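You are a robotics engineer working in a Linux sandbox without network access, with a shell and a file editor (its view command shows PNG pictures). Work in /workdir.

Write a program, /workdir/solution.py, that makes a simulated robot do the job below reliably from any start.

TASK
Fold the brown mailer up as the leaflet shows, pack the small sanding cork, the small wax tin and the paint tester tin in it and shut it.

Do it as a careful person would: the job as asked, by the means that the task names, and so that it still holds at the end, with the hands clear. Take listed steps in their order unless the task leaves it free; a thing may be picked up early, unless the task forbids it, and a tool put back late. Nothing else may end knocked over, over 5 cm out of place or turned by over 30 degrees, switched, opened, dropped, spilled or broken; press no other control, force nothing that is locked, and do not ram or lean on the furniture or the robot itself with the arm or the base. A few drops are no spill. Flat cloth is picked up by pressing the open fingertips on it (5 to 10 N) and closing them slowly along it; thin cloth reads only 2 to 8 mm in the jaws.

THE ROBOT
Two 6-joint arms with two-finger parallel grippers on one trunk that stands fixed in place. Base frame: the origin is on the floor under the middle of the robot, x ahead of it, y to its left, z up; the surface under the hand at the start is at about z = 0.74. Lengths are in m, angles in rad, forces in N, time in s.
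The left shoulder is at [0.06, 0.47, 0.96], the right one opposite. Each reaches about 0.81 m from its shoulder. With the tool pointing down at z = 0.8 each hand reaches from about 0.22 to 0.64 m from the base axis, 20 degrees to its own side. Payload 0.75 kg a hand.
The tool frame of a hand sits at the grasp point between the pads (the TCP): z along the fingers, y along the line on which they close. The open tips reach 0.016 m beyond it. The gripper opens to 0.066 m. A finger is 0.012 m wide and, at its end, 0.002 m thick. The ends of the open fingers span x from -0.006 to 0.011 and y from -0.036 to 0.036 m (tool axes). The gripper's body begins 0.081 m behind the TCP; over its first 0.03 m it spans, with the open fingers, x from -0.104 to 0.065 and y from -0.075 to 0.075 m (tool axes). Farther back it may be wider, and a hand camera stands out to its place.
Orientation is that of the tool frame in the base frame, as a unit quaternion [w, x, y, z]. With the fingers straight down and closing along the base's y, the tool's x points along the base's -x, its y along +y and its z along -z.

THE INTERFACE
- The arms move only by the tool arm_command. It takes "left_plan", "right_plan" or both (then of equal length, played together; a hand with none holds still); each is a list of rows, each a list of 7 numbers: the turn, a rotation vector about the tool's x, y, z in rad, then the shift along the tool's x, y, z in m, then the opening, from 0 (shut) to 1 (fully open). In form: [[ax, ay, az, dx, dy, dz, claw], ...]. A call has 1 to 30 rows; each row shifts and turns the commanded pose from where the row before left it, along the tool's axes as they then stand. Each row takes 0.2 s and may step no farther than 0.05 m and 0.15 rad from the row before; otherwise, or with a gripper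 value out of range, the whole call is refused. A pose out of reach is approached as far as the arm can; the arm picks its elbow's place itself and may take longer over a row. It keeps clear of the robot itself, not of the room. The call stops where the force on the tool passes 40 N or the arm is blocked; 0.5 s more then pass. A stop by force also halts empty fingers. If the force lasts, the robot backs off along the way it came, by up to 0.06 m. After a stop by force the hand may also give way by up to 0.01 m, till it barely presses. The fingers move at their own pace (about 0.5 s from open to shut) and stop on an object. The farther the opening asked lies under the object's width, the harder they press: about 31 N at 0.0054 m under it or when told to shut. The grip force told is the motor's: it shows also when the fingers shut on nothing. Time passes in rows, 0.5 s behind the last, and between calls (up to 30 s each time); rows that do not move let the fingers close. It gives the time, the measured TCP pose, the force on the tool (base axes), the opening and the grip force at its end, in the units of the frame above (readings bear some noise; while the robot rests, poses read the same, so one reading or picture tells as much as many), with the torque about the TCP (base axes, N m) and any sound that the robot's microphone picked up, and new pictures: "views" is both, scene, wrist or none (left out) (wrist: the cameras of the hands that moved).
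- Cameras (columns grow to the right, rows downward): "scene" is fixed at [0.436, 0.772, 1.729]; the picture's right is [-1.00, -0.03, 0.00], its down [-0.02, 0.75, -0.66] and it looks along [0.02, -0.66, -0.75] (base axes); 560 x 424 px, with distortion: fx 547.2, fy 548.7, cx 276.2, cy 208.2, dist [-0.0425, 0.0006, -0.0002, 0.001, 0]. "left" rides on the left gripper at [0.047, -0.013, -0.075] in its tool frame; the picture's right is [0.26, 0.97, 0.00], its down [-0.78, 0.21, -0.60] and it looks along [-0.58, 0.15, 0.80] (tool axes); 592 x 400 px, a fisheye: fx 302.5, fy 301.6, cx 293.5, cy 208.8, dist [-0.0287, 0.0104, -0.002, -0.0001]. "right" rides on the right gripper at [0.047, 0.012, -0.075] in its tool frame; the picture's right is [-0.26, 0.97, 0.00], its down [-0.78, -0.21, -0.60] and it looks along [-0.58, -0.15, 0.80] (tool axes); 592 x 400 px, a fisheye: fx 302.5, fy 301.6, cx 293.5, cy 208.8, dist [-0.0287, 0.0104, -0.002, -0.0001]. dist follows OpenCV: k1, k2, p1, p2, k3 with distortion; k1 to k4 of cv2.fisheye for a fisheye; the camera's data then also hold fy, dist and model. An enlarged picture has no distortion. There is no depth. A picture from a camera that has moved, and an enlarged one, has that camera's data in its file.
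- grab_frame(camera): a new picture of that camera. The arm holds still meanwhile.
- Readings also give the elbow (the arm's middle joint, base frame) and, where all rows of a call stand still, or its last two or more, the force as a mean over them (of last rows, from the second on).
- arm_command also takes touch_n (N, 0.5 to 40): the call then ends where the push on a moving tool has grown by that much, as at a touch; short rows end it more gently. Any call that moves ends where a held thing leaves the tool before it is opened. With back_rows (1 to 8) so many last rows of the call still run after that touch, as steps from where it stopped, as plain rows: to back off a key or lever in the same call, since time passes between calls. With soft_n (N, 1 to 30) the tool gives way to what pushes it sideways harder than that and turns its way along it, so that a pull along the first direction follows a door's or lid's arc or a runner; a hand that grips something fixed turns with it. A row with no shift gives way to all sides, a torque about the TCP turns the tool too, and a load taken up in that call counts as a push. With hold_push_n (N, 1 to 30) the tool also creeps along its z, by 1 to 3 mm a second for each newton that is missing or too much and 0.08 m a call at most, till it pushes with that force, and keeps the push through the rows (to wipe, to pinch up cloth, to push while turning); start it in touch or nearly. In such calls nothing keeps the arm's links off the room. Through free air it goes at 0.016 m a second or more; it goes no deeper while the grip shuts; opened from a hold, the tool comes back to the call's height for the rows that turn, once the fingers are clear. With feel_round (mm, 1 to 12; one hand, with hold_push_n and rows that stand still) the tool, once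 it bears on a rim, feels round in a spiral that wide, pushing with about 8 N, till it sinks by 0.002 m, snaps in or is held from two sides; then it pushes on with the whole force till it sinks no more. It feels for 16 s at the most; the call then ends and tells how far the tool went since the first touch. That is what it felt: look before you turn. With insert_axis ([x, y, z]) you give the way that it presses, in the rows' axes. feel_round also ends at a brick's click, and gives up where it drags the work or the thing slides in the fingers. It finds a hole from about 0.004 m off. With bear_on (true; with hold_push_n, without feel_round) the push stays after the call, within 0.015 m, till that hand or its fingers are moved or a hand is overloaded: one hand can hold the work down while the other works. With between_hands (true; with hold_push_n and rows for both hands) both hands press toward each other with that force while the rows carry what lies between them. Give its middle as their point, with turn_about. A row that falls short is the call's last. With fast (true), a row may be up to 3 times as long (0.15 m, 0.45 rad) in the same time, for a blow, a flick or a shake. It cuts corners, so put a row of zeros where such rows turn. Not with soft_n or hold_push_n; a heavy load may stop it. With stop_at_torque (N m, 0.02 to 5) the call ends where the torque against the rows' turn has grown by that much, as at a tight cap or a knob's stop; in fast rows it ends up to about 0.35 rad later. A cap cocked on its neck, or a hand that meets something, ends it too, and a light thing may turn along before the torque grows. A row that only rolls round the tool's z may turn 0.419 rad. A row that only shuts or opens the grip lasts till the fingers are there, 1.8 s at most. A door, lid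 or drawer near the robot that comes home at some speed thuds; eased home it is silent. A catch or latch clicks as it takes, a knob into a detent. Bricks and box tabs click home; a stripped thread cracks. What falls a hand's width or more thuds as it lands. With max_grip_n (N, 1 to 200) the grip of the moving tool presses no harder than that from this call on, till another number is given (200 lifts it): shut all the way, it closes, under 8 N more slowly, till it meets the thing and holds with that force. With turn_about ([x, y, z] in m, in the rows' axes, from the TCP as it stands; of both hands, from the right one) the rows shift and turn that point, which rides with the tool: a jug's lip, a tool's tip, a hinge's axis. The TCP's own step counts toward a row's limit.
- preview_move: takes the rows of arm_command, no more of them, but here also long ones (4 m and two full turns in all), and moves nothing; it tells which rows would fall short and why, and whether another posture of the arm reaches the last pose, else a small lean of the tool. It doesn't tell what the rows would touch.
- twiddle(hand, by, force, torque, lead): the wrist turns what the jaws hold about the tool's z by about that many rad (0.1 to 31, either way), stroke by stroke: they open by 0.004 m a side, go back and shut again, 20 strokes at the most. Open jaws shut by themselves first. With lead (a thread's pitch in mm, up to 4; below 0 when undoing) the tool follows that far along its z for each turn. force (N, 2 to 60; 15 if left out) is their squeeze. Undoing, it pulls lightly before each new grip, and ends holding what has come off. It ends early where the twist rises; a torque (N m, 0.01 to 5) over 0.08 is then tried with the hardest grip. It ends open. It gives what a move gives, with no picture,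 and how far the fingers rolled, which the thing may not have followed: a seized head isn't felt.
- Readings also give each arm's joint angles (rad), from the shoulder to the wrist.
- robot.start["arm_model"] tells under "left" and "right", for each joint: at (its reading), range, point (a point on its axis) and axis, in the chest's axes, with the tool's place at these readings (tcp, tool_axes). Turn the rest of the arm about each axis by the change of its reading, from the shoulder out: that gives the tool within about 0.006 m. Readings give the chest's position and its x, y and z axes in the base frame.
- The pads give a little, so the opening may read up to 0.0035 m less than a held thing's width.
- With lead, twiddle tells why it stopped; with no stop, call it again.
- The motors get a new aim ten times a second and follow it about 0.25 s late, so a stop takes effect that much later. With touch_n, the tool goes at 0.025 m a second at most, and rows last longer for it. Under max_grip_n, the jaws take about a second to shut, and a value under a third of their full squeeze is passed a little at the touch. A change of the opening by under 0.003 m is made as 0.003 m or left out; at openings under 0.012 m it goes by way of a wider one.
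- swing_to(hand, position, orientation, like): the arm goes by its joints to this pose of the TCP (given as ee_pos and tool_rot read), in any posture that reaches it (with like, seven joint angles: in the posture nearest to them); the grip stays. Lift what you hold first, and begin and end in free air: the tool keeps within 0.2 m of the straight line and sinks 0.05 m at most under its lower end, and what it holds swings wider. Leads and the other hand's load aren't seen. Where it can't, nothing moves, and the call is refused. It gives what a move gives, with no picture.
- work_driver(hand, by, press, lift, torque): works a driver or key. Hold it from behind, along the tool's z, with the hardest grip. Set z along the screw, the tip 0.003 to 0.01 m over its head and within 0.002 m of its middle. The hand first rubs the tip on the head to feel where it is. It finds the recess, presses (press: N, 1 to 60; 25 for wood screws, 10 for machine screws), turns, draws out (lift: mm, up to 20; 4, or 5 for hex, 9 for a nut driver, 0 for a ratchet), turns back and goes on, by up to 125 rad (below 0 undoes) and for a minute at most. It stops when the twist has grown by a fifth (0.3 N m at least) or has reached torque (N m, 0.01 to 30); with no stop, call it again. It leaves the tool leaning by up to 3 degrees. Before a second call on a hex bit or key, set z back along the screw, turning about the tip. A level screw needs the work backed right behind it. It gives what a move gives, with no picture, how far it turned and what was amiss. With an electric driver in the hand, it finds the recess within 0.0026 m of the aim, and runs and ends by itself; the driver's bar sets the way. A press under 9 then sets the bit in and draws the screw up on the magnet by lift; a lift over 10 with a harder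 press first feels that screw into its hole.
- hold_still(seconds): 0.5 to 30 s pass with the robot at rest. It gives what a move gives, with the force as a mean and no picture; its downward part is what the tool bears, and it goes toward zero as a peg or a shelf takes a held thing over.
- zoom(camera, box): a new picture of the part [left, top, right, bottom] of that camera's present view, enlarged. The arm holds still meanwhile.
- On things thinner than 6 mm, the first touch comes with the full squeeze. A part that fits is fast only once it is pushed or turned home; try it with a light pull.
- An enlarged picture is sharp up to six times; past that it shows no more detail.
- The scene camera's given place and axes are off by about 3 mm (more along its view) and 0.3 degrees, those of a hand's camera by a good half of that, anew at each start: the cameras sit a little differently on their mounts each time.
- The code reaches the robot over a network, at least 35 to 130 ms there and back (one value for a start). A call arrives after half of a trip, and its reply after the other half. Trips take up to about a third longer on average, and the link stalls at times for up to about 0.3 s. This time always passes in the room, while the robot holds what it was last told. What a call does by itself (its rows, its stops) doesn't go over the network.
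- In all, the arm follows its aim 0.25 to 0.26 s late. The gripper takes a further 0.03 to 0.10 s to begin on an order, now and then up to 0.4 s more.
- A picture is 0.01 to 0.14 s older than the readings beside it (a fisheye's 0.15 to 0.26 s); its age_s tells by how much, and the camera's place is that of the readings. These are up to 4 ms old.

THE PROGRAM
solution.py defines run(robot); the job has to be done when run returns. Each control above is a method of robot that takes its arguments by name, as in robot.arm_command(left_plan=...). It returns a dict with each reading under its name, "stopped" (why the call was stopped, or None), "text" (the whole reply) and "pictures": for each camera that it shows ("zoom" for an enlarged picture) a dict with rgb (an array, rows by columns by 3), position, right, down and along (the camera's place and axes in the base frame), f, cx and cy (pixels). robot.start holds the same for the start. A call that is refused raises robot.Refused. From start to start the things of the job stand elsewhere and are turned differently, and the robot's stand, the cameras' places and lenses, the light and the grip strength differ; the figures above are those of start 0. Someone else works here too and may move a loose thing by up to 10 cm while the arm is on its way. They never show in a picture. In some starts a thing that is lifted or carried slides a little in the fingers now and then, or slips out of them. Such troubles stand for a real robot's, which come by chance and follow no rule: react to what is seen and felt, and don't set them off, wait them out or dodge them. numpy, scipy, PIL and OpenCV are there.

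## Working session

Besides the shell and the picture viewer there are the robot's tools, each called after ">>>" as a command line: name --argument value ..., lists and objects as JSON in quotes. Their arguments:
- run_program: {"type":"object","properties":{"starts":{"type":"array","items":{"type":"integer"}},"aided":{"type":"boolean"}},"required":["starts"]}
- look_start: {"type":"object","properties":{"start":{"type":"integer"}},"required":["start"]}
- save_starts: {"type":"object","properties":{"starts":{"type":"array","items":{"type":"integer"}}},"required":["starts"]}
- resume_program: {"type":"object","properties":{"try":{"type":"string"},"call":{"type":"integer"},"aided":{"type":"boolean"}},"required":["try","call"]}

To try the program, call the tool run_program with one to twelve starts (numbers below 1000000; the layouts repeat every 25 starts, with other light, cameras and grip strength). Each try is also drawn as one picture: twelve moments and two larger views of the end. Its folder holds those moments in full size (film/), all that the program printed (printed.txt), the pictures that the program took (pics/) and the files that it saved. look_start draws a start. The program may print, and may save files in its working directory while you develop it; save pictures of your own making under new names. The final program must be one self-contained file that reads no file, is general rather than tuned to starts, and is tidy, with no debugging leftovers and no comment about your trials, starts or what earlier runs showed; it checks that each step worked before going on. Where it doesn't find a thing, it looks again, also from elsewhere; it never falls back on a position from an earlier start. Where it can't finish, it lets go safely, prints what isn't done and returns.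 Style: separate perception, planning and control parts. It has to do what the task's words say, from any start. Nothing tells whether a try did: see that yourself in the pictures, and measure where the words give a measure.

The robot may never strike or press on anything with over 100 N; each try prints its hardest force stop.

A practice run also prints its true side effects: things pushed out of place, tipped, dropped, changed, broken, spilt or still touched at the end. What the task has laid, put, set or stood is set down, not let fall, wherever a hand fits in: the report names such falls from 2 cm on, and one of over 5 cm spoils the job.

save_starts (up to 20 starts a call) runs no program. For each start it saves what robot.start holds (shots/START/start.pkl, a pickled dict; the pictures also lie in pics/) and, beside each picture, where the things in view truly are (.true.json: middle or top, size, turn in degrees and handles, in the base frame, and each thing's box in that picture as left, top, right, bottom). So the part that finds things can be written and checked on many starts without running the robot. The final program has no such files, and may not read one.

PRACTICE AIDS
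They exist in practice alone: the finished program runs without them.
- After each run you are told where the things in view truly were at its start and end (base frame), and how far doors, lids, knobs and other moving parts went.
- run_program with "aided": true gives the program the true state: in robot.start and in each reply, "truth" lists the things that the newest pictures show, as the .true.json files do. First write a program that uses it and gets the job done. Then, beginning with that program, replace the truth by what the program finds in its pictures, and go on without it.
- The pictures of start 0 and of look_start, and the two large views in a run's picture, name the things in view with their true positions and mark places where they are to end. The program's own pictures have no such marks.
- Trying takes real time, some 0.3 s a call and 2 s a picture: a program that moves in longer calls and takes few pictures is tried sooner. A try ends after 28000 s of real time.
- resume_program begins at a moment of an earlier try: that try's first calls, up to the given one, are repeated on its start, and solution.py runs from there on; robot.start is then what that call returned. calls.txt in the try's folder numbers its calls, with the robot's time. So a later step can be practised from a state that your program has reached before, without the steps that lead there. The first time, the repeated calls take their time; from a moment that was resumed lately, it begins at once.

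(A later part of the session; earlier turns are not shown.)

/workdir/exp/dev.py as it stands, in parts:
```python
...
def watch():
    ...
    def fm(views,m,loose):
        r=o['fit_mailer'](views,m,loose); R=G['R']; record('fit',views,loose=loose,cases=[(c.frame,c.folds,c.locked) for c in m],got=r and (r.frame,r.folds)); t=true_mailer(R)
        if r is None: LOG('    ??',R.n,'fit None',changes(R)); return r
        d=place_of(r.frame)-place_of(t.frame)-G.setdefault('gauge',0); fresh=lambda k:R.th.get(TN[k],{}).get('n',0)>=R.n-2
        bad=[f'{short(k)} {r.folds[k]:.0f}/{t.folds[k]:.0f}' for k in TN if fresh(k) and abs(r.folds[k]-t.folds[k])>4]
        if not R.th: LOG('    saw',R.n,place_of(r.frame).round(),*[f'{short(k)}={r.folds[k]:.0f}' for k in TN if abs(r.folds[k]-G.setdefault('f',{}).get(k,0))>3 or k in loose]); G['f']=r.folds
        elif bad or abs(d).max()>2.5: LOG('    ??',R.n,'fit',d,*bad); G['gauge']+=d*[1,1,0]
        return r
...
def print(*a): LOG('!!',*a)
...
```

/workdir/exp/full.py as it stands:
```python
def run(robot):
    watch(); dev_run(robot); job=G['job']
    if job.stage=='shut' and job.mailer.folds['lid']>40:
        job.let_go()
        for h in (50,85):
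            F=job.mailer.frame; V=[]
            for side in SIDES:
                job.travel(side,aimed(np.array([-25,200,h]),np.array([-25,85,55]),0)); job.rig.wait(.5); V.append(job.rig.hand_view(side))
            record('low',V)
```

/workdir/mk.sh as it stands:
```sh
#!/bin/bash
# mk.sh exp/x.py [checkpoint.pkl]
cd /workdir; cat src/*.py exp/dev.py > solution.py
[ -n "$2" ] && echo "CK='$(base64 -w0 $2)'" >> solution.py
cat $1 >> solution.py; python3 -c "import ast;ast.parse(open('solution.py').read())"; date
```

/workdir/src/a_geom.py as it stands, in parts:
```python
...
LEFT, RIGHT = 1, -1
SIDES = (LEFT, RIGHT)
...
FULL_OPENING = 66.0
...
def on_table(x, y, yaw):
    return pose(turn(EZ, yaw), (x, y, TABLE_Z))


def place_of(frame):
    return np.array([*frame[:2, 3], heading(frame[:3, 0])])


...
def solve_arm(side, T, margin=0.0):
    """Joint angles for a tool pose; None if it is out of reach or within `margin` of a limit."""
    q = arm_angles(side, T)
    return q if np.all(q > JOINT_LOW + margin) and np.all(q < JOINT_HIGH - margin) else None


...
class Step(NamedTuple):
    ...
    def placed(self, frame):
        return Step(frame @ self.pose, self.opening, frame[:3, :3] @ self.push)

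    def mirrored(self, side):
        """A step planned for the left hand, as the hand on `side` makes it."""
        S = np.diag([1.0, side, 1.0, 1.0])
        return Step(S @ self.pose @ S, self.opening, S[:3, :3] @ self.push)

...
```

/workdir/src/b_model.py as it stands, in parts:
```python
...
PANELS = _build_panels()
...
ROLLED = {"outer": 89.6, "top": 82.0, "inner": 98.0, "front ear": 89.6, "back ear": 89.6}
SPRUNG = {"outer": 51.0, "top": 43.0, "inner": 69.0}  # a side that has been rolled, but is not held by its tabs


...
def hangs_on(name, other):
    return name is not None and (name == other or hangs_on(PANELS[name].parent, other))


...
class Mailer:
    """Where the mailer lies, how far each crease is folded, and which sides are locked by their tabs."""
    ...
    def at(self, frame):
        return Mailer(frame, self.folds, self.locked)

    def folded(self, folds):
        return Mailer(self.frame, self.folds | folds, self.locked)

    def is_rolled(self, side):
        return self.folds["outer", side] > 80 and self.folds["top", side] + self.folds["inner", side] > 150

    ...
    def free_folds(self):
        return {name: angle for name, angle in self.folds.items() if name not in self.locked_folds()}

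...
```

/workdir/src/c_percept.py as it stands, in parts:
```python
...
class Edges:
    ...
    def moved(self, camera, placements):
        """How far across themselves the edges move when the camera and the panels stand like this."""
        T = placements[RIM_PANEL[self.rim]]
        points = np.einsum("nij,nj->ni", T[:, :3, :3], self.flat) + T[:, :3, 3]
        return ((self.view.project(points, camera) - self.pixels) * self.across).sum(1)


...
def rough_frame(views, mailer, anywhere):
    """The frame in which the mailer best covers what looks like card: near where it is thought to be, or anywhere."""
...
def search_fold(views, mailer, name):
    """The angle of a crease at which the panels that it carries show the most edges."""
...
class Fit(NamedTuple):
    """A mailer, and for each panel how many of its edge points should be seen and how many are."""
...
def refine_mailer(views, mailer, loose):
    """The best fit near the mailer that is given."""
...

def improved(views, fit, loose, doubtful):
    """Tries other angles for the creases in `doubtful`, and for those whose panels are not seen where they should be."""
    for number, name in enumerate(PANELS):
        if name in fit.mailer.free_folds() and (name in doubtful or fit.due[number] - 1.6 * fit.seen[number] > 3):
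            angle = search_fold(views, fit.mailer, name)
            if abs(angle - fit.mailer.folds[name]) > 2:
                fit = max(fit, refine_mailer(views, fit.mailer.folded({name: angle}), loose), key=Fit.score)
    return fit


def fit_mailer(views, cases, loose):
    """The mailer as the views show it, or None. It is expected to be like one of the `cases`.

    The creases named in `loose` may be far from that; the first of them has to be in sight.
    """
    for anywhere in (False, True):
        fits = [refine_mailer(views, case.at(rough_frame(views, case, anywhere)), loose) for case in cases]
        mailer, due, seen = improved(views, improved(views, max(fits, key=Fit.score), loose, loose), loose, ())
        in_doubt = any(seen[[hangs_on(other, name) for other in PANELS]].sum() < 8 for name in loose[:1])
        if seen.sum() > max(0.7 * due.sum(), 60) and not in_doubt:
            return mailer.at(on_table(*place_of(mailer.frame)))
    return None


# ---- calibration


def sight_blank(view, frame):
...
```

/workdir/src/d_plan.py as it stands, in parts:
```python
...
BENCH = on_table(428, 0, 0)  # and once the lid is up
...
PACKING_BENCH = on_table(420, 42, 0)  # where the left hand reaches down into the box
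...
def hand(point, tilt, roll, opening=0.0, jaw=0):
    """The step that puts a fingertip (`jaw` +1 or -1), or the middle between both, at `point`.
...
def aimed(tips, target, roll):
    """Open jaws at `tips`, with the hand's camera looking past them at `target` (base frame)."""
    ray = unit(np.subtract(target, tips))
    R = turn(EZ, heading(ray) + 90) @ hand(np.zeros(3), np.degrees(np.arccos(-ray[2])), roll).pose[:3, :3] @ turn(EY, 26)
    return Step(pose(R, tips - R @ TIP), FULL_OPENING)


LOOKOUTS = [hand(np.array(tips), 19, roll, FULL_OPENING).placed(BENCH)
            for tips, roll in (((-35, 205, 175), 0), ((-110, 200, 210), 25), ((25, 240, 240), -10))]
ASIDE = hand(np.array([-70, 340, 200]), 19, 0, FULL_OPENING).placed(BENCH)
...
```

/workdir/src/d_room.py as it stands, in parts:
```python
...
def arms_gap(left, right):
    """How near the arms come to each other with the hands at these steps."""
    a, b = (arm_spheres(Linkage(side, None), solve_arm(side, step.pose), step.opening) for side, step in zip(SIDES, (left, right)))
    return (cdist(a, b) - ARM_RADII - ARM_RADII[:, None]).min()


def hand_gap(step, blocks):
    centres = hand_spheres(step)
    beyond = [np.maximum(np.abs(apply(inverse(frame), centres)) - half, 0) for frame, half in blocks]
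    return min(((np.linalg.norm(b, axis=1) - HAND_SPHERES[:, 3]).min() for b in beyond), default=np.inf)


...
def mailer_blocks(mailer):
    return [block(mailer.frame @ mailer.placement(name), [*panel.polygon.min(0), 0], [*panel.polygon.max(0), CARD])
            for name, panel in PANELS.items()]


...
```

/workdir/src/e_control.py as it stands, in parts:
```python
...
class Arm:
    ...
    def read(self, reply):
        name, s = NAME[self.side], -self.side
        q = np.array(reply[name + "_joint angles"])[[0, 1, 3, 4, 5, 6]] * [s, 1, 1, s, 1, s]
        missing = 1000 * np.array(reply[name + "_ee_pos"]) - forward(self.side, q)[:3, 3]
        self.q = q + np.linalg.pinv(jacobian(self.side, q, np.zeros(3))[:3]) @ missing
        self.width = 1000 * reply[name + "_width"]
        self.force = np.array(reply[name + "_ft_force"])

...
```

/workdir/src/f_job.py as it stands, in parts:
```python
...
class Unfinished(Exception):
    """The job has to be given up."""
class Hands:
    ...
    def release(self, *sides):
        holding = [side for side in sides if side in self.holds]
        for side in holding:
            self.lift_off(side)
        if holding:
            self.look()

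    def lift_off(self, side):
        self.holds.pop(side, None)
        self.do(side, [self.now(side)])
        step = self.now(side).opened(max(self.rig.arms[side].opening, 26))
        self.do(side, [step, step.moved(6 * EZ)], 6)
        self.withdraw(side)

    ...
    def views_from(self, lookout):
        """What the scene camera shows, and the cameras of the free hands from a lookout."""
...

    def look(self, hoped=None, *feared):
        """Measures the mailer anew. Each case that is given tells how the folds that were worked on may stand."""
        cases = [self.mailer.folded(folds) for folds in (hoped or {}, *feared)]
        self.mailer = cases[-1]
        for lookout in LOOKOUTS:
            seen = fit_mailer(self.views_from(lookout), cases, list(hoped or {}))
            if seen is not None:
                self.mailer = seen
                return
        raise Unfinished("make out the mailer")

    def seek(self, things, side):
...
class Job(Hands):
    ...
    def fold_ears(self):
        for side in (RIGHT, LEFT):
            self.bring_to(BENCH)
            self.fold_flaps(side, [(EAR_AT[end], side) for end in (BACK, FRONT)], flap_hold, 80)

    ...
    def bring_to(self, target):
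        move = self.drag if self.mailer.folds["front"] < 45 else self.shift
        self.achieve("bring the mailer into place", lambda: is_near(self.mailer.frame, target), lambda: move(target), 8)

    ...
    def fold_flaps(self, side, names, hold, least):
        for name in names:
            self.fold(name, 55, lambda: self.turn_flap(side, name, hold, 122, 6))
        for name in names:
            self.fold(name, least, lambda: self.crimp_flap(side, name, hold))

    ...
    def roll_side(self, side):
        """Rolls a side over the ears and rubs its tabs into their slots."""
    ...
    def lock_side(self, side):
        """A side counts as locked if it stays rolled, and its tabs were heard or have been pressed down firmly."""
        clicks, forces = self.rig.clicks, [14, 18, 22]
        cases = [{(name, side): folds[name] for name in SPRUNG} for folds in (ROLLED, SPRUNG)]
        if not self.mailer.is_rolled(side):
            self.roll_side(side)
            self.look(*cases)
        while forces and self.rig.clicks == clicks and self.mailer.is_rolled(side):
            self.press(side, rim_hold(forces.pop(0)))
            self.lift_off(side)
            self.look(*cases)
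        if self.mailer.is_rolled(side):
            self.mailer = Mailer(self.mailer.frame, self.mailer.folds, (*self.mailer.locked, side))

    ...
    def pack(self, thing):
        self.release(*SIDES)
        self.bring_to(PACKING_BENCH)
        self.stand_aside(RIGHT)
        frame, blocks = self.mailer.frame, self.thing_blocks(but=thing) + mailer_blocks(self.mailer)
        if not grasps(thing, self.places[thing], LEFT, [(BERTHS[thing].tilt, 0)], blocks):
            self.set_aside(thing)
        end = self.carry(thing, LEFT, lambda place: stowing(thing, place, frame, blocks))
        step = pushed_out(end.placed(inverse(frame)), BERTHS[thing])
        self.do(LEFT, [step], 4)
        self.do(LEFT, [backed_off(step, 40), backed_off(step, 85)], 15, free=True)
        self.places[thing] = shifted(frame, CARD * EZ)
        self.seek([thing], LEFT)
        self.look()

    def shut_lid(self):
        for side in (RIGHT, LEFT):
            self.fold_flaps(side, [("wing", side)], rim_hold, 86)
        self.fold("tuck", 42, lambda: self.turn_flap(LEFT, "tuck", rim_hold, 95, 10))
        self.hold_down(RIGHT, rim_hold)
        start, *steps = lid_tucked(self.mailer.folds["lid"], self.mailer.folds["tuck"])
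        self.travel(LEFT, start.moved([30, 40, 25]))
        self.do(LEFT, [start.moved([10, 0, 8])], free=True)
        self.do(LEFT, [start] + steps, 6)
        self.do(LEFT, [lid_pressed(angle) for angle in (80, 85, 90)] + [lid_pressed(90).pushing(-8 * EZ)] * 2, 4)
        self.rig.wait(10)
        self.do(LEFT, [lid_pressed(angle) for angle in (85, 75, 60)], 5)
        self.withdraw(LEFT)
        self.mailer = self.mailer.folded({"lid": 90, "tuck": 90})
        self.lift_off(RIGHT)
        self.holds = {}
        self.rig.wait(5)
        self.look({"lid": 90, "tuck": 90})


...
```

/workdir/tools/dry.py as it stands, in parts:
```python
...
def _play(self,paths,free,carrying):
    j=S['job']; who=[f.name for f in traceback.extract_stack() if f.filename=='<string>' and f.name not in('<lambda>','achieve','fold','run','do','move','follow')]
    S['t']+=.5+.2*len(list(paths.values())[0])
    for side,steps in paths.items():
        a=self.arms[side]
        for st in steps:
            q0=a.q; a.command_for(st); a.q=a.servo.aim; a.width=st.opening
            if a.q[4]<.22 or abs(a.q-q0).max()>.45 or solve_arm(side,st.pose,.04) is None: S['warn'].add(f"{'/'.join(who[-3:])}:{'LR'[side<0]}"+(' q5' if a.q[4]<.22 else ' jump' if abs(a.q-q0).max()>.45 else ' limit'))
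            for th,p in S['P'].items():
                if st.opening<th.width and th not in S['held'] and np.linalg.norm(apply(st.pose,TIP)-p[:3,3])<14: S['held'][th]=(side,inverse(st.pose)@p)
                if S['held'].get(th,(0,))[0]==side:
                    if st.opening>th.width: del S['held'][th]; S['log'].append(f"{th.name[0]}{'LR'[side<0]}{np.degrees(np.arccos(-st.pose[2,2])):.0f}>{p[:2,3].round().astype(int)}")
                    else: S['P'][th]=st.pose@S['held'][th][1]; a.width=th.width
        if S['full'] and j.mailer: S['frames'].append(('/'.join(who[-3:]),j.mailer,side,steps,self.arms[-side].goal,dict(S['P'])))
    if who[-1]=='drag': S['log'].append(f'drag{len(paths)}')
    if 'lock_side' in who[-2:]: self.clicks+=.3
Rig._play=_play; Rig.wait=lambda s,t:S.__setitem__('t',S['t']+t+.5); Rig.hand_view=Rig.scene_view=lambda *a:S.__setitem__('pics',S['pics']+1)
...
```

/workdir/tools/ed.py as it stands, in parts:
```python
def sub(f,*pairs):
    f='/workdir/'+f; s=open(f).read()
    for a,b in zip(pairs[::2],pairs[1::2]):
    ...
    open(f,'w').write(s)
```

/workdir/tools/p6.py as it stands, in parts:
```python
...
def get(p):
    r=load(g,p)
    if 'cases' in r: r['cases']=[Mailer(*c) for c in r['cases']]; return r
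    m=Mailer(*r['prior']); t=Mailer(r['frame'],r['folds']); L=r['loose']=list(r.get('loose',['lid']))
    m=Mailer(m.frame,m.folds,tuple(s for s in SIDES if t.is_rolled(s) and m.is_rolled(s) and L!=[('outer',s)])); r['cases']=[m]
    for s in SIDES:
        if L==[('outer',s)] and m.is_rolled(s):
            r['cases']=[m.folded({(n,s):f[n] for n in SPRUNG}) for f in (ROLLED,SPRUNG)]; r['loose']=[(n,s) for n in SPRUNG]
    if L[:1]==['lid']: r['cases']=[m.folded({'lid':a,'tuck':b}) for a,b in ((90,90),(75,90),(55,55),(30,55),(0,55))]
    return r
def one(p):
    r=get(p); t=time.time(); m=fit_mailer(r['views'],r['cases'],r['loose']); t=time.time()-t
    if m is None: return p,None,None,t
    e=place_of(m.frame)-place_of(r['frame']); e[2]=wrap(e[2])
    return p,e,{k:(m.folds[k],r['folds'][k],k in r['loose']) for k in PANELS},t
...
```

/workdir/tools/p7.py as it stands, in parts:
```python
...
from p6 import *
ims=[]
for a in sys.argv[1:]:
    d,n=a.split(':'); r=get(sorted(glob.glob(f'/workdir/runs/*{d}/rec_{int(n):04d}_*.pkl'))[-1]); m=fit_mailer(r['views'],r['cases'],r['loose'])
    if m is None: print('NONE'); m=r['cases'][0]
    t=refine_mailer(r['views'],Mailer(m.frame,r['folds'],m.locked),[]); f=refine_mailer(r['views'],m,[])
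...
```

View /workdir/view/a.png

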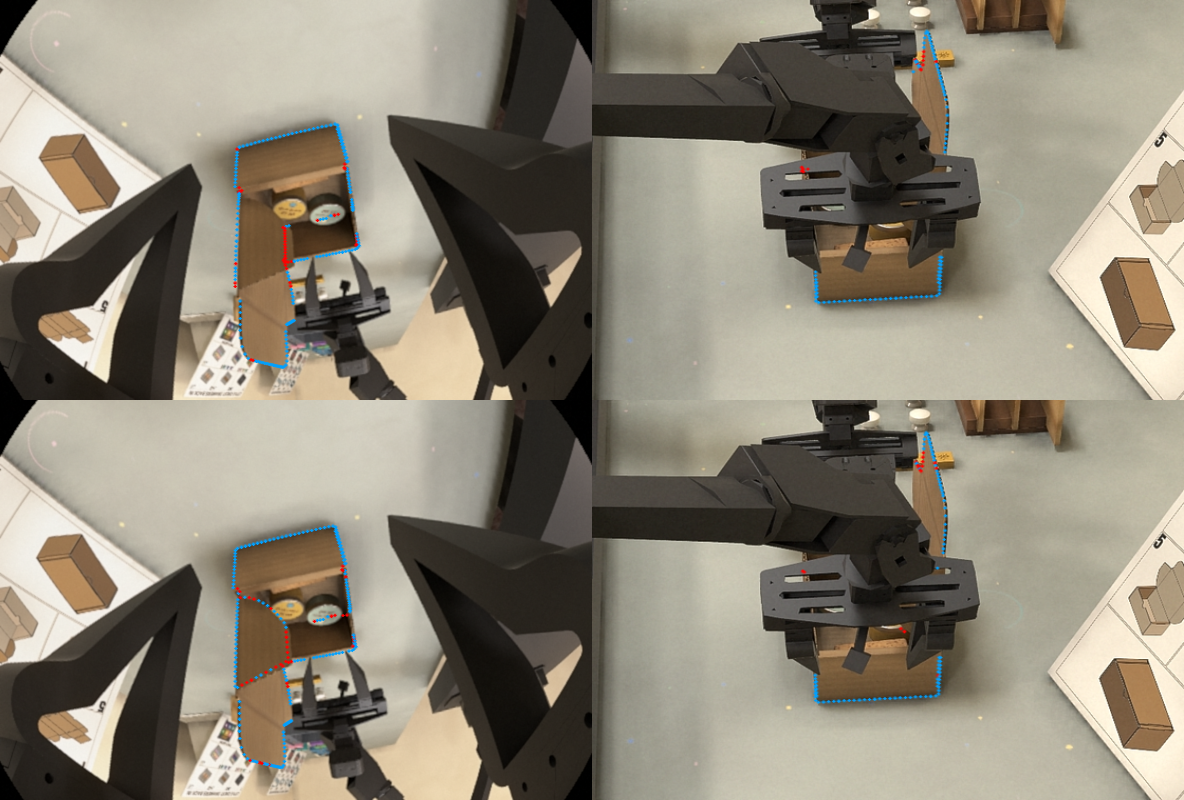

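```bash
cd /workdir && ls runs/059_start111 | tail -8; ls runs/059_start104/rec* | tail -8; tail -42 runs/059_start104/log.txt | cut -c1-170; python3 tools/p7.py 059_start104:707 059_start111:738
```

```text
rec_0684_fit.pkl
rec_0696_fit.pkl
rec_0707_fit.pkl
rec_0720_fit.pkl
rec_0738_fit.pkl
rec_0748_low.pkl
rec_0754_low.pkl
solution.py
runs/059_start104/rec_0694_fit.pkl
runs/059_start104/rec_0707_fit.pkl
runs/059_start104/rec_0714_fit.pkl
runs/059_start104/rec_0724_fit.pkl
runs/059_start104/rec_0731_fit.pkl
runs/059_start104/rec_0741_fit.pkl
runs/059_start104/rec_0748_fit.pkl
runs/059_start104/rec_0758_fit.pkl
    676 l [ 53 105 114] m [ 1 -1  1] f [0 0 0] w28 wL=94 
# 681 turn_flap 1 tuck rim_hold 95 10 | t 1160 real 2219  
    685 l [ 60  57 193] m [ 2 -1 -1] f [-1  1  1] w2 lid=-3 
    686 l [ 28  57 162] m [-1 -1  1] f [ 2 -2 -3] w2 lid=1 tuck=92 
    688 l [ 36  57 183] m [ 0 -1  0] f [-1  1  1] w2 lid=-0 tuck=51 
    ?? 694 fit [-0.4 -2.5 -0.1]
    696 l [ 65  -2 173] m [34 37 10] f [-3 -9 -2] w43 lid=10 tuck=48 tR=82 iR=97 box 469 23 742 yaw -126 tilt 0
  call 697 {'stopped': 'stopped in row 21 (left hand): the arm was blocked (hand on something outside); the commanded pose is now the measured one'}
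    697 l [-40   0  82] m [0 0 0] f [0 0 0] w35 lid=36 tuck=53 box 471 20 741 yaw -127 tilt 0
!! While trying to fold the lid: stopped in row 21 (left hand): the arm was blocked (hand on something outside); the commanded pose is now the measured one.
# 697 let_go | t 1208 real 2326  
    698 l [ 44  49 148] m [0 0 0] f [0 0 0] w51 tuck=54 
    699 l [ 35  77 220] m [-1 -3 -7] f [-1  2  3] w51 back=91 lid=25 
    700 r [-26  94  36] m [1 0 0] f [-1  1  1] w66  box 475 23 741 yaw -125 tilt 0
# 707 shut_lid | t 1218 real 2349  
!! While trying to fold the lid: the left hand cannot reach [530.  31. 928.].
# 714 let_go | t 1231 real 2370  
    717 r [-11  82  65] m [-1 -1  1] f [0 1 0] w66  box 474 26 741 yaw -125 tilt 0
# 724 shut_lid | t 1243 real 2396  
!! While trying to fold the lid: the left hand cannot reach [531.  34. 928.].
# 731 let_go | t 1254 real 2414  
    734 r [-10  84  63] m [1 1 1] f [ 0 -6 -5] w66  box 476 27 741 yaw -125 tilt 0
# 741 shut_lid | t 1267 real 2438  
!! While trying to fold the lid: the left hand cannot reach [533.  34. 928.].
# 748 let_go | t 1277 real 2455  
    751 r [-11  81  65] m [ 0 -2  3] f [ 0  0 -3] w66 lid=24 box 477 29 741 yaw -125 tilt 0
FAILED 758 Traceback (most recent call last):
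  File "solution.py", line 2227, in dev_run
    getattr(job,st)()
    ~~~~~~~~~~~~~~~^^
  File "solution.py", line 2204, in h
    return g(s,*a,**k)
  File "solution.py", line 1888, in shut
    self.fold("lid", 84, self.shut_lid)
    ~~~~~~~~~^^^^^^^^^^^^^^^^^^^^^^^^^^
  File "solution.py", line 1891, in fold
    self.achieve(f"fold the {label(name)}", lambda: self.mailer.folds[name] >= least, act, tries)
    ~~~~~~~~~~~~^^^^^^^^^^^^^^^^^^^^^^^^^^^^^^^^^^^^^^^^^^^^^^^^^^^^^^^^^^^^^^^^^^^^^^^^^^^^^^^^^
  File "solution.py", line 1665, in achieve
    raise Unfinished(what)
<run_path>.Unfinished: fold the lid

059_start104:707 fit 234.0 floor=0:0/0 front=90:129/163 back=90:0/0 lid=88:7/77 tuck=76:53/56 feL=90:2/2 beL=90:1/1 oL=90:63/68 tL=82:18/42 iL=98:1/2 wL=94:5/6 feR=90:2/2 beR=90:2/2 oR=90:67/72 tR=82:18/18 iR=98:1/2 wR=76:11/13
059_start104:707 true 493.0 floor=0:0/0 front=90:127/150 back=90:0/0 lid=27:16/26 tuck=53:173/174 feL=90:2/2 beL=90:0/0 oL=90:61/66 tL=82:18/18 iL=98:1/2 wL=92:10/10 feR=90:2/2 beR=90:2/2 oR=90:69/73 tR=82:18/18 iR=98:3/4 wR=93:43/50
059_start111:738 fit 528.0 floor=0:0/0 front=90:96/107 back=90:0/0 lid=-3:0/0 tuck=45:150/170 feL=90:2/2 beL=90:0/1 oL=90:89/92 tL=82:8/8 iL=98:6/6 wL=94:54/63 feR=90:1/1 beR=90:12/12 oR=90:62/63 tR=82:23/25 iR=98:4/4 wR=92:71/74
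059_start111:738 true 528.0 floor=0:0/0 front=90:96/107 back=90:0/0 lid=-3:0/0 tuck=45:150/170 feL=90:2/2 beL=90:0/1 oL=90:89/92 tL=82:8/8 iL=98:6/6 wL=94:54/63 feR=90:1/1 beR=90:12/12 oR=90:62/63 tR=82:23/25 iR=98:4/4 wR=92:71/74
```

View /workdir/view/a.png

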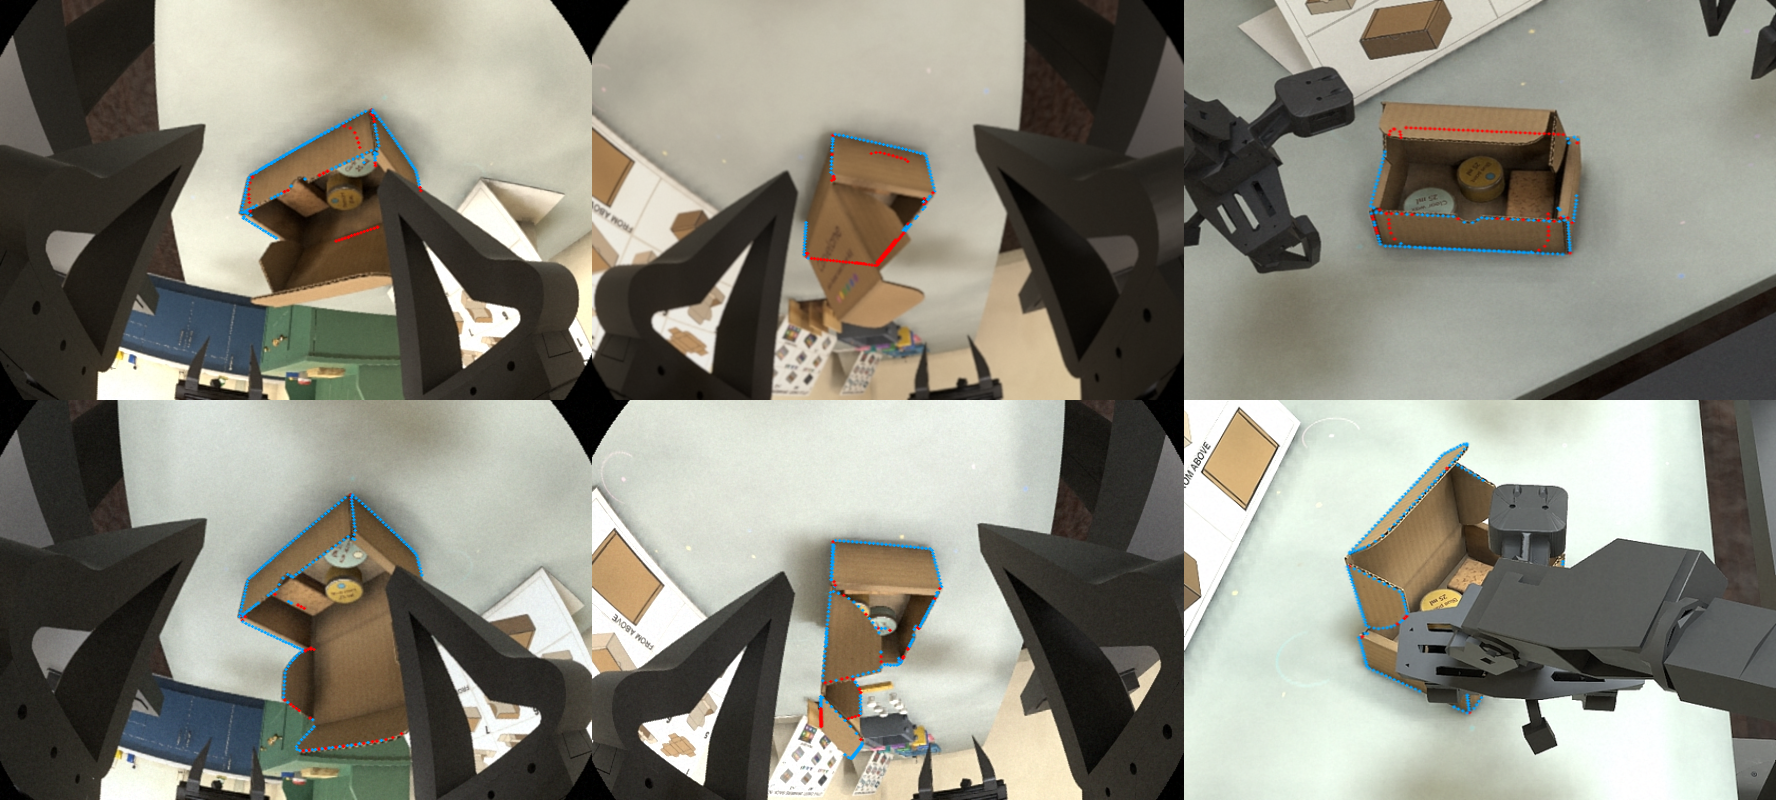

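```bash
cd /workdir && cat > /tmp/e3.py <<'E'
exec(open('/workdir/tools/ed.py').read())
s=open('/workdir/src/c_percept.py').read()
a=s.index('def improved('); b=s.index('# ---- calibration')
s=s[:a]+'''def improved(views, fit, loose, doubtful):
    """Tries other angles for the creases in `doubtful`, and for those whose panels are not seen where they should be."""
    untried = USUAL_FOLDS
    for number, name in enumerate(PANELS):
        if name in fit.mailer.free_folds() and (name in doubtful or fit.due[number] - 1.6 * fit.seen[number] > 3):
            for folds in [{name: search_fold(views, fit.mailer, name)}] + [folds for folds in untried if name in folds]:
                if fit.mailer.differs(folds) > 2:
                    fit = max(fit, refine_mailer(views, fit.mailer.folded(folds), [*loose, *folds]), key=Fit.score)
            untried = [folds for folds in untried if name not in folds]
    return fit


def fit_mailer(views, expected, loose):
    """The mailer as the views show it, or None.

    The creases named in `loose` may be far from what is expected; the first of them has to be in sight.
    """
    for anywhere in (False, True):
        fit = refine_mailer(views, expected.at(rough_frame(views, expected, anywhere)), loose)
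        mailer, due, seen = improved(views, improved(views, fit, loose, loose), loose, ())
        in_doubt = any(seen[[hangs_on(other, name) for other in PANELS]].sum() < 8 for name in loose[:1])
        if seen.sum() > max(0.7 * due.sum(), 60) and not in_doubt:
            return mailer.at(on_table(*place_of(mailer.frame)))
    return None


'''+s[b:]
open('/workdir/src/c_percept.py','w').write(s)
sub('src/b_model.py','''SPRUNG = {"outer": 51.0, "top": 43.0, "inner": 69.0}  # a side that has been rolled, but is not held by its tabs
''','''SIDE_PANELS = ("outer", "top", "inner")

# Creases that hang on each other are told apart by trying the shapes in which they can come to rest.
USUAL_FOLDS = [{(name, side): angle for name, angle in zip(SIDE_PANELS, angles)} for side in SIDES
               for angles in ((0, 5, 5), (25, 12, 6), (49, 30, 8), (51, 43, 69), (65, 47, 50), (82, 45, 55), (90, 82, 98))]
USUAL_FOLDS += [{"lid": lid, "tuck": tuck}
                for lid, tuck in ((0, 0), (0, 52), (15, 55), (30, 58), (45, 62), (60, 70), (75, 90), (85, 60), (90, 90))]
''','''    def is_rolled(self, side):''','''    def differs(self, folds):
        return max((abs(angle - self.folds[name]) for name, angle in folds.items()), default=0.0)

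    def is_rolled(self, side):''')
sub('src/f_job.py','''    def look(self, hoped=None, *feared):
        """Measures the mailer anew. Each case that is given tells how the folds that were worked on may stand."""
        cases = [self.mailer.folded(folds) for folds in (hoped or {}, *feared)]
        self.mailer = cases[-1]
        for lookout in LOOKOUTS:
            seen = fit_mailer(self.views_from(lookout), cases, list(hoped or {}))
            if seen is not None:
                self.mailer = seen
                return
        raise Unfinished("make out the mailer")
''','''    def look(self, hoped=()):
        """Measures the mailer anew. If the folds that were worked on do not stand as hoped, it looks from elsewhere, too."""
        hoped, views = dict(hoped), []
        self.mailer = expected = self.mailer.folded(hoped)
        for lookout in LOOKOUTS:
            new_views = self.views_from(lookout)
            seen = fit_mailer(views + new_views, expected, list(hoped))
            self.mailer = seen or self.mailer
            if seen and (views or seen.differs(hoped) < 14):
                return
            views = new_views if seen else []
        if self.mailer is expected:
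            raise Unfinished("make out the mailer")
''','''        cases = [{(name, side): folds[name] for name in SPRUNG} for folds in (ROLLED, SPRUNG)]
        if not self.mailer.is_rolled(side):
            self.roll_side(side)
            self.look(*cases)''','''        rolled = {(name, side): ROLLED[name] for name in SIDE_PANELS}
        if not self.mailer.is_rolled(side):
            self.roll_side(side)
            self.look(rolled)''','''            self.lift_off(side)
            self.look(*cases)''','''            self.lift_off(side)
            self.look(rolled)''',
'''        for side in (RIGHT, LEFT):
            self.fold_flaps(side, [("wing", side)], rim_hold, 86)''','''        self.bring_to(PACKING_BENCH)
        for side in (RIGHT, LEFT):
            self.fold_flaps(side, [("wing", side)], rim_hold, 84)''',
'start.moved([30, 40, 25])','start.moved([20, 25, 22])',
'''        self.mailer = self.mailer.folded({"lid": 90, "tuck": 90})
        self.lift_off(RIGHT)
        self.holds = {}
''','''        self.lift_off(RIGHT)
''')
sub('src/d_plan.py','''LOOKOUTS = [hand(np.array(tips), 19, roll, FULL_OPENING).placed(BENCH)
            for tips, roll in (((-35, 205, 175), 0), ((-110, 200, 210), 25), ((25, 240, 240), -10))]''',
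'''LOOKOUTS = [step.placed(BENCH) for step in (hand(np.array([-35, 205, 175]), 19, 0, FULL_OPENING),
                                            aimed(np.array([-105, 140, 185]), (30, 50, 65), 0),
                                            hand(np.array([25, 240, 240]), 19, -10, FULL_OPENING))]''')
sub('exp/dev.py',"cases=[(c.frame,c.folds,c.locked) for c in m]","expected=(m.frame,m.folds,m.locked)")
s=open('/workdir/tools/p6.py').read()
a=s.index("    if 'cases' in r"); b=s.index('def one(p)')
s=s[:a]+'''    if 'expected' in r: r['cases']=Mailer(*r['expected']); return r
    if 'cases' in r: r['cases']=Mailer(*r['cases'][0]); return r
    m=Mailer(*r['prior']); t=Mailer(r['frame'],r['folds']); L=r['loose']=list(r.get('loose',['lid']))
    r['cases']=Mailer(m.frame,m.folds,tuple(s for s in SIDES if t.is_rolled(s) and m.is_rolled(s) and L!=[('outer',s)]))
    return r
'''+s[b:]
open('/workdir/tools/p6.py','w').write(s)
sub('tools/p7.py',"r['cases'][0]","r['cases']")
E
python3 /tmp/e3.py; time python3 tools/p6.py 059
```

```text
== 059_start100 48 gauge [0.  1.3 0. ] sd [0.5 0.7 0.2] 1.5s max 15.5
   0501 [-0.5  0.9  0.1] feL=96(88)
   0504 [-0.7  1.1  0.1] feL=97(88)
   0529 NONE
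   0533 [ 0.4  0.2 -0.3] feL=96(88) tL=57(41) iL=58(72) beR=96(90)
   0537 [-0.3  0.2 -0.3] beR=96(90)
   0561 [-0.2  1.4 -0.1] beR=96(88)
   0569 [-0.1  2.  -0.2] 
   0576 [ 0.3 -0.4  0.2] oL=90(52) tL=82(40) iL=98(72)
   0599 [0.7 0.  0. ] oL=90(52) tL=82(40) iL=98(72)
   0623 [ 0.1  0.3 -0.3] oL=91(52) tL=82(40) iL=98(72) tR=53(38)
   0636 [ 0.  -0.6  0. ] beR*=89(95)
   0643 [ 0.8 -0.1 -0. ] oL=90(50) tL=82(42) iL=98(72)
   0656 [ 0.3 -0.1  0.1] back*=80(85) feR*=98(93)
   0663 [ 0.5 -1.5 -0.4] front*=93(89)
   0687 [-0.3 -0.7 -0. ] front=93(89) feR=97(90)
   0700 [0.4 0.2 0. ] back*=81(88) feR*=99(93) beR*=89(95) tR*=53(36) iR*=55(72)
== 059_start104 57 gauge [-4.9 -1.5 -0.1] sd [0.5 0.8 0.4] 0.7s max 4.9
   0707 [-0.3 -0.5 -0.1] wL*=76(94) wR*=85(93)
   0748 [ 0.5 -2.2  0.6] 
== 059_start109 51 gauge [-3.1 -3.3  0.1] sd [0.6 0.6 0.3] 0.4s max 1.4
   0532 [-0.5 -0.6 -0.2] back=88(91) lid=5(-0)
   0641 [-0.5  0.  -0. ] wR*=84(92)
   0653 [-0.8 -0.3  0. ] wR*=87(92)
   0676 [-0.7 -0.5  0.4] wR*=24(98)
   0688 [-0.6 -0.7 -0.5] wR*=24(98)
   0700 [-0.3 -1.1 -0.5] wR*=24(98)
   0712 [-0.6 -0.4 -0.2] wR*=25(98)
== 059_start111 53 gauge [4.3 4.4 0.4] sd [0.8 0.7 0.2] 0.5s max 2.5
   0048 [ 2.5  0.8 -0.1] 
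   0120 [ 2.1 -0.3 -0.4] 
   0462 [-0.4 -0.1  0. ] feL=97(90)
   0465 [-0.4  0.1 -0. ] beR=98(92)
   0491 [0.5 0.  0.1] beR=99(92)
   0494 [0.5 0.2 0.2] beR=99(92)
   0519 [-0.1  0.4  0.1] beR=99(89)
   0527 [-0.4  1.  -0.5] beR=96(89)
   0570 [ 0.2 -0.2  0.3] feR=97(90)
== 059_start117 40 gauge [-0.3 -0.3 -0. ] sd [0.7 0.9 0.3] 1.1s max 7.2
   0494 [-0.   0.7 -0.4] feL=96(89) beR=97(89)
   0497 [ 0.  -0.4 -0.2] oL=91(52) tL=82(47) iL=98(66) beR=96(89)
   0510 [-0.3  0.9  0.2] oL=52(65) tL=35(49) iL=62(46)
   0517 [-0.4  1.9  0.4] front=80(84) oL=52(65)
   0530 [-0.3  0.7  0.3] oL=52(83) iL=60(46)
   0537 [ 0.   1.3 -0.6] front=74(84) feL=87(94) oL=52(83)
   0550 [0.5 0.6 0. ] oL=54(81)
   0557 [0.9 0.6 0.1] oL=51(81)
   0570 [-0.   0.7  0. ] oL=88(81) tL=83(49) iL=100(46)
== 059_start121 42 gauge [-1.2  1.  -0.1] sd [0.6 0.8 0.3] 1.0s max 8.4
   0493 [0.1 0.8 0.1] feL=99(94)
   0500 [0.1 0.9 0.2] feL=99(94)
   0525 [-0.3  0.6  0.3] feL=99(88)
   0541 [-0.3  0.9 -0.1] oL=53(82)
   0548 [-0.7  1.1  0.3] oL=52(82)
   0561 [-0.   0.5  0.5] oL=52(82)
   0568 [-0.9  1.3  0. ] oL=52(82)
   0592 [-1.  -0.5  0.2] front=78(82)
   0595 [-1.1 -0.1  0.2] front=77(82) tL=80(47) iL=31(67)
   0608 [ 0.4  1.6 -0.3] oL*=52(73) tL*=67(46) iL*=45(67)
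floor:0.0/0.0 front:-0.5/1.2 back:-0.0/1.0 lid:-0.1/1.3 tuck:-0.1/1.2 feL:0.1/2.6 beL:-0.1/1.1 oL:-0.3/1.8 tL:0.5/4.6 iL:0.2/4.1 wL:-0.2/1.0 feR:0.4/2.3 beR:0.1/3.2 oR:0.0/1.3 tR:-0.1/2.4 iR:-0.8/2.1 wR:-0.1/0.9
real	2m14.622s
user	4m6.096s
sys	0m1.242s
```

```bash
cd /workdir; sed -i "s/if 'lock_side' in who\[-2:\]/if 'roll_side' in who[-2:]/" tools/dry.py && python3 tools/dry.py full 17 && python3 - <<'E'
exec(open('/workdir/tools/clear.py').read())
for L in LOOKOUTS:
    print(arms_gap(L,L.mirrored(RIGHT)), np.degrees(solve_arm(LEFT,L.pose)), [round(hand_gap(L.mirrored(s),mailer_blocks(Mailer(F,{'lid':lid,'tuck':55},SIDES)))) for s in SIDES for F in (PACKING_BENCH,BENCH) for lid in (0,45)])
E
./mk.sh exp/full.py runs/066_start117/ck_0537.pkl
```

```text
The mailer is folded, packed and shut.
17 t944 pics 156 cpu4 [13, 13] wL0>[330 400] pL0>[330 500] sL0>[430 400] drag2 sL16>[427   5] wL5>[408  57] pL27>[448  42] fold_ears/fold_flaps/turn_flap:L jump fold_ears/fold_flaps/turn_flap:R jump fold_walls/stand_wall_up/raise_wall:R jump
251.38581033294076 [-30.7  10.6 103.7 -19.5  57.2  68.7] [60, 61, 95, 91, 128, 129, 95, 91]
186.50150205383596 [-56.6   1.2 116.8  17.1  37.6 -34.2] [103, 74, 135, 88, 149, 109, 135, 88]
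324.05761695509716 [-22.5  13.8  86.2 -18.3  73.3  81.8] [108, 133, 137, 161, 172, 194, 137, 161]
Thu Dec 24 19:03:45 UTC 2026
```

>>> resume_program --try "066_start117" --call 537 --aided true

```text
start 117: the program ran to its end; ended at 1233 s after 181 calls; force stops 0; side effects: none; picture: runs/067_start117/film.png
truly, at the start (base frame, m): brown mailer middle [0.343, -0.159, 0.741], turned -60.0 degrees; small sanding cork middle [0.371, 0.151, 0.749], turned -135.0 degrees; brown mailer inside top [0.346, -0.157, 0.743], turned -60.0 degrees; small wax tin middle [0.503, 0.277, 0.75], turned -179.0 degrees; paint tester tin middle [0.322, 0.234, 0.753], turned 2.0 degrees; brown mailer left outer wall middle [0.284, -0.057, 0.741], turned to -0.0 degrees (shut 90.0, open 0.0); brown mailer left wall top middle [0.267, -0.029, 0.741], turned to 0.0 degrees (shut 90.0, open 0.0); brown mailer left front ear middle [0.218, -0.106, 0.741], turned to -0.0 degrees (shut 90.0, open 0.0); brown mailer left inner wall middle [0.251, -0.002, 0.741], turned to 0.0 degrees (shut 90.0, open 0.0); brown mailer left back ear middle [0.359, -0.024, 0.741], turned to 0.0 degrees (shut 90.0, open 0.0); brown mailer front wall middle [0.272, -0.2, 0.741], turned to 0.0 degrees (shut 90.0, open 0.0); brown mailer back wall middle [0.415, -0.117, 0.741], turned to -0.0 degrees (shut 90.0, open 0.0); brown mailer left lid wing middle [0.436, 0.009, 0.741], turned to 0.0 degrees (shut 90.0, open 0.0); brown mailer lid middle [0.485, -0.076, 0.741], turned to -0.0 degrees (shut 90.0, open 0.0); brown mailer right outer wall middle [0.402, -0.26, 0.741], turned to -0.0 degrees (shut 90.0, open 0.0); brown mailer right front ear middle [0.327, -0.294, 0.741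], turned to -0.0 degrees (shut 90.0, open 0.0)
truly, at the end (base frame, m): brown mailer middle [0.432, 0.04, 0.741], turned -92.0 degrees; brown mailer right wall top middle [0.429, -0.045, 0.8], turned to 82.6 degrees (shut 90.0, open 0.0); brown mailer left wall top middle [0.435, 0.125, 0.8], turned to 81.9 degrees (shut 90.0, open 0.0); brown mailer left outer wall middle [0.436, 0.128, 0.771], turned to 89.6 degrees (shut 90.0, open 0.0); brown mailer right outer wall middle [0.429, -0.049, 0.771], turned to 89.6 degrees (shut 90.0, open 0.0); brown mailer left inner wall middle [0.435, 0.121, 0.772], turned to 97.4 degrees (shut 90.0, open 0.0); brown mailer right inner wall middle [0.429, -0.042, 0.772], turned to 96.6 degrees (shut 90.0, open 0.0); brown mailer left lid wing middle [0.436, 0.115, 0.776], turned to 94.7 degrees (shut 90.0, open 0.0); brown mailer lid middle [0.433, 0.04, 0.797], turned to 91.5 degrees (shut 90.0, open 0.0); brown mailer tuck flap middle [0.381, 0.042, 0.769], turned to 88.0 degrees (shut 90.0, open 0.0); brown mailer front wall middle [0.378, 0.042, 0.77], turned to 89.4 degrees (shut 90.0, open 0.0); brown mailer back wall middle [0.486, 0.038, 0.771], turned to 91.0 degrees (shut 90.0, open 0.0); white china knob middle [0.522, 0.539, 0.752], turned -90.0 degrees; white china knob middle [0.58, 0.539, 0.752], turned -90.0 degrees; short divider middle [0.645, 0.565, 0.781], turned -90.0 degrees; short divider middle [0.685, 0.565, 0.781], turned -90.0 degrees
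truly, parts that move: brown mailer left outer wall turns from 90 (shut) to 0 (open) degrees: -0 at the start, -0 to 90.5 on the way, 89.6 at the end; brown mailer left wall top turns from 90 (shut) to 0 (open) degrees: 0 at the start, 0 to 95.9 on the way, 81.9 at the end; brown mailer left front ear turns from 90 (shut) to 0 (open) degrees: -0 at the start, -0 to 93.5 on the way, 89.5 at the end; brown mailer left inner wall turns from 90 (shut) to 0 (open) degrees: 0 at the start, 0 to 101.9 on the way, 97.4 at the end; brown mailer left back ear turns from 90 (shut) to 0 (open) degrees: 0 at the start, 0 to 91.6 on the way, 89.5 at the end; brown mailer front wall turns from 90 (shut) to 0 (open) degrees: 0 at the start, 0 to 89.7 on the way, 89.4 at the end; brown mailer back wall turns from 90 (shut) to 0 (open) degrees: -0 at the start, -0 to 91 on the way, 91 at the end; brown mailer left lid wing turns from 90 (shut) to 0 (open) degrees: 0 at the start, -0.4 to 170.7 on the way, 94.7 at the end
```

```bash
cd /workdir; cut -c1-170 runs/067*/log.txt
```

```text
# 537 fold_sides | t 912 real 231 front=89 back=89 feL=90 beL=90 oL=90 tL=81 iL=98 feR=90 beR=90 oR=90 tR=82 iR=98 box 426 36 741 yaw -91 tilt 0
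# 537 pack_things | t 912 real 231  
# 537 pack sanding cork | t 912 real 231  
    seen sanding cork [430. 401. 749.] 151.0 0 in box [ -2. 365.   9.]
    seen sanding cork [427. -10. 752.] 92.0 0 in box [  2. -45.  12.]
# 557 pack wax tin | t 941 real 282  
    seen wax tin [329. 398. 750.] -164.0 0 in box [-103.  361.   10.]
    seen wax tin [409.  82. 753.] 132.0 0 in box [-19.  45.  13.]
# 577 pack paint tester tin | t 973 real 333  
    seen paint tester tin [330. 497. 753.] 16.0 0 in box [-112.  457.   13.]
    seen paint tester tin [450.  42. 756.] -67.0 0 in box [24.  7. 16.]
# 597 shut | t 1003 real 376  
# 597 shut_lid | t 1003 real 376  
# 597 turn_flap -1 ('wing', -1) rim_hold 122 6 | t 1003 real 376  
    601 l [-10  83  66] m [-3  5 -3] f [  4  -7 -14] w50  
    606 r [ 56 106 114] m [-3 -3  0] f [-1  2  4] w24  
    608 r [ 31  62 115] m [2 2 0] f [ 3 -4  0] w2 lid=-2 wR=121 box 424 35 741 yaw -92 tilt 0
    610 r [ 29  88 115] m [ 2 -1  0] f [ 1 -1 -1] w2 wR=68 
# 616 crimp_flap -1 ('wing', -1) rim_hold | t 1036 real 447  
    619 r [ 44  61 115] m [-1 -2  2] f [ 0 -1  0] w34 lid=0 wR=123 box 424 35 743 yaw -92 tilt 1
    620 r [ 55  44 114] m [-1  0  2] f [-1 -2 -1] w8 lid=-2 wR=171 
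    622 r [ 54 106 114] m [-1  1  0] f [-1  1  1] w28 wR=93 box 424 35 741 yaw -92 tilt 0
# 627 turn_flap 1 ('wing', 1) rim_hold 122 6 | t 1051 real 485  
    639 r [-10  83  65] m [-2  3 -2] f [  3  -8 -14] w50  
    646 l [ 32  62 115] m [1 3 1] f [-3  1  4] w2 wL=120 
    648 l [ 29  88 115] m [0 1 0] f [-4  3  4] w2 wL=67 
# 654 crimp_flap 1 ('wing', 1) rim_hold | t 1092 real 577  
    657 l [ 43  61 115] m [-2 -3  2] f [ 0 -2 -1] w34 wL=126 
    658 l [ 54  44 114] m [ 0 -1  3] f [ 2 -4 -2] w9 wL=171 beR=91 
    660 l [ 53 106 114] m [0 1 1] f [ 1 -1  0] w29 wL=95 
# 665 turn_flap 1 tuck rim_hold 95 10 | t 1108 real 611  
    670 l [ 28  57 162] m [-2 -1  1] f [ 2 -2 -3] w2 lid=1 tuck=92 
    672 l [ 35  57 183] m [0 0 1] f [-1  1  1] w2 lid=-0 tuck=51 
    682 l [-40   0  82] m [-1 -2  3] f [ 1 -1 -1] w20 lid=73 tuck=102 box 421 37 741 yaw -91 tilt 0
    683 l [-33   0  62] m [-4  0 -4] f [ 0  1 -4] w0 lid=92 tuck=88 beR=90 tR=83 iR=97 box 432 40 741 yaw -92 tilt 0
    686 l [-21  14 195] m [ 3  2 -1] f [ 0  0 -1] w0 back=91 
    ?? 696 fit [-0.5 -1.6  0. ] lid 112/92
    ?? 702 fit [ 0.9  0.9 -0.1] lid 118/92 wR 97/93
DONE 702 1204 real 806  
# 702 let_go | t 1204 real 806  
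```

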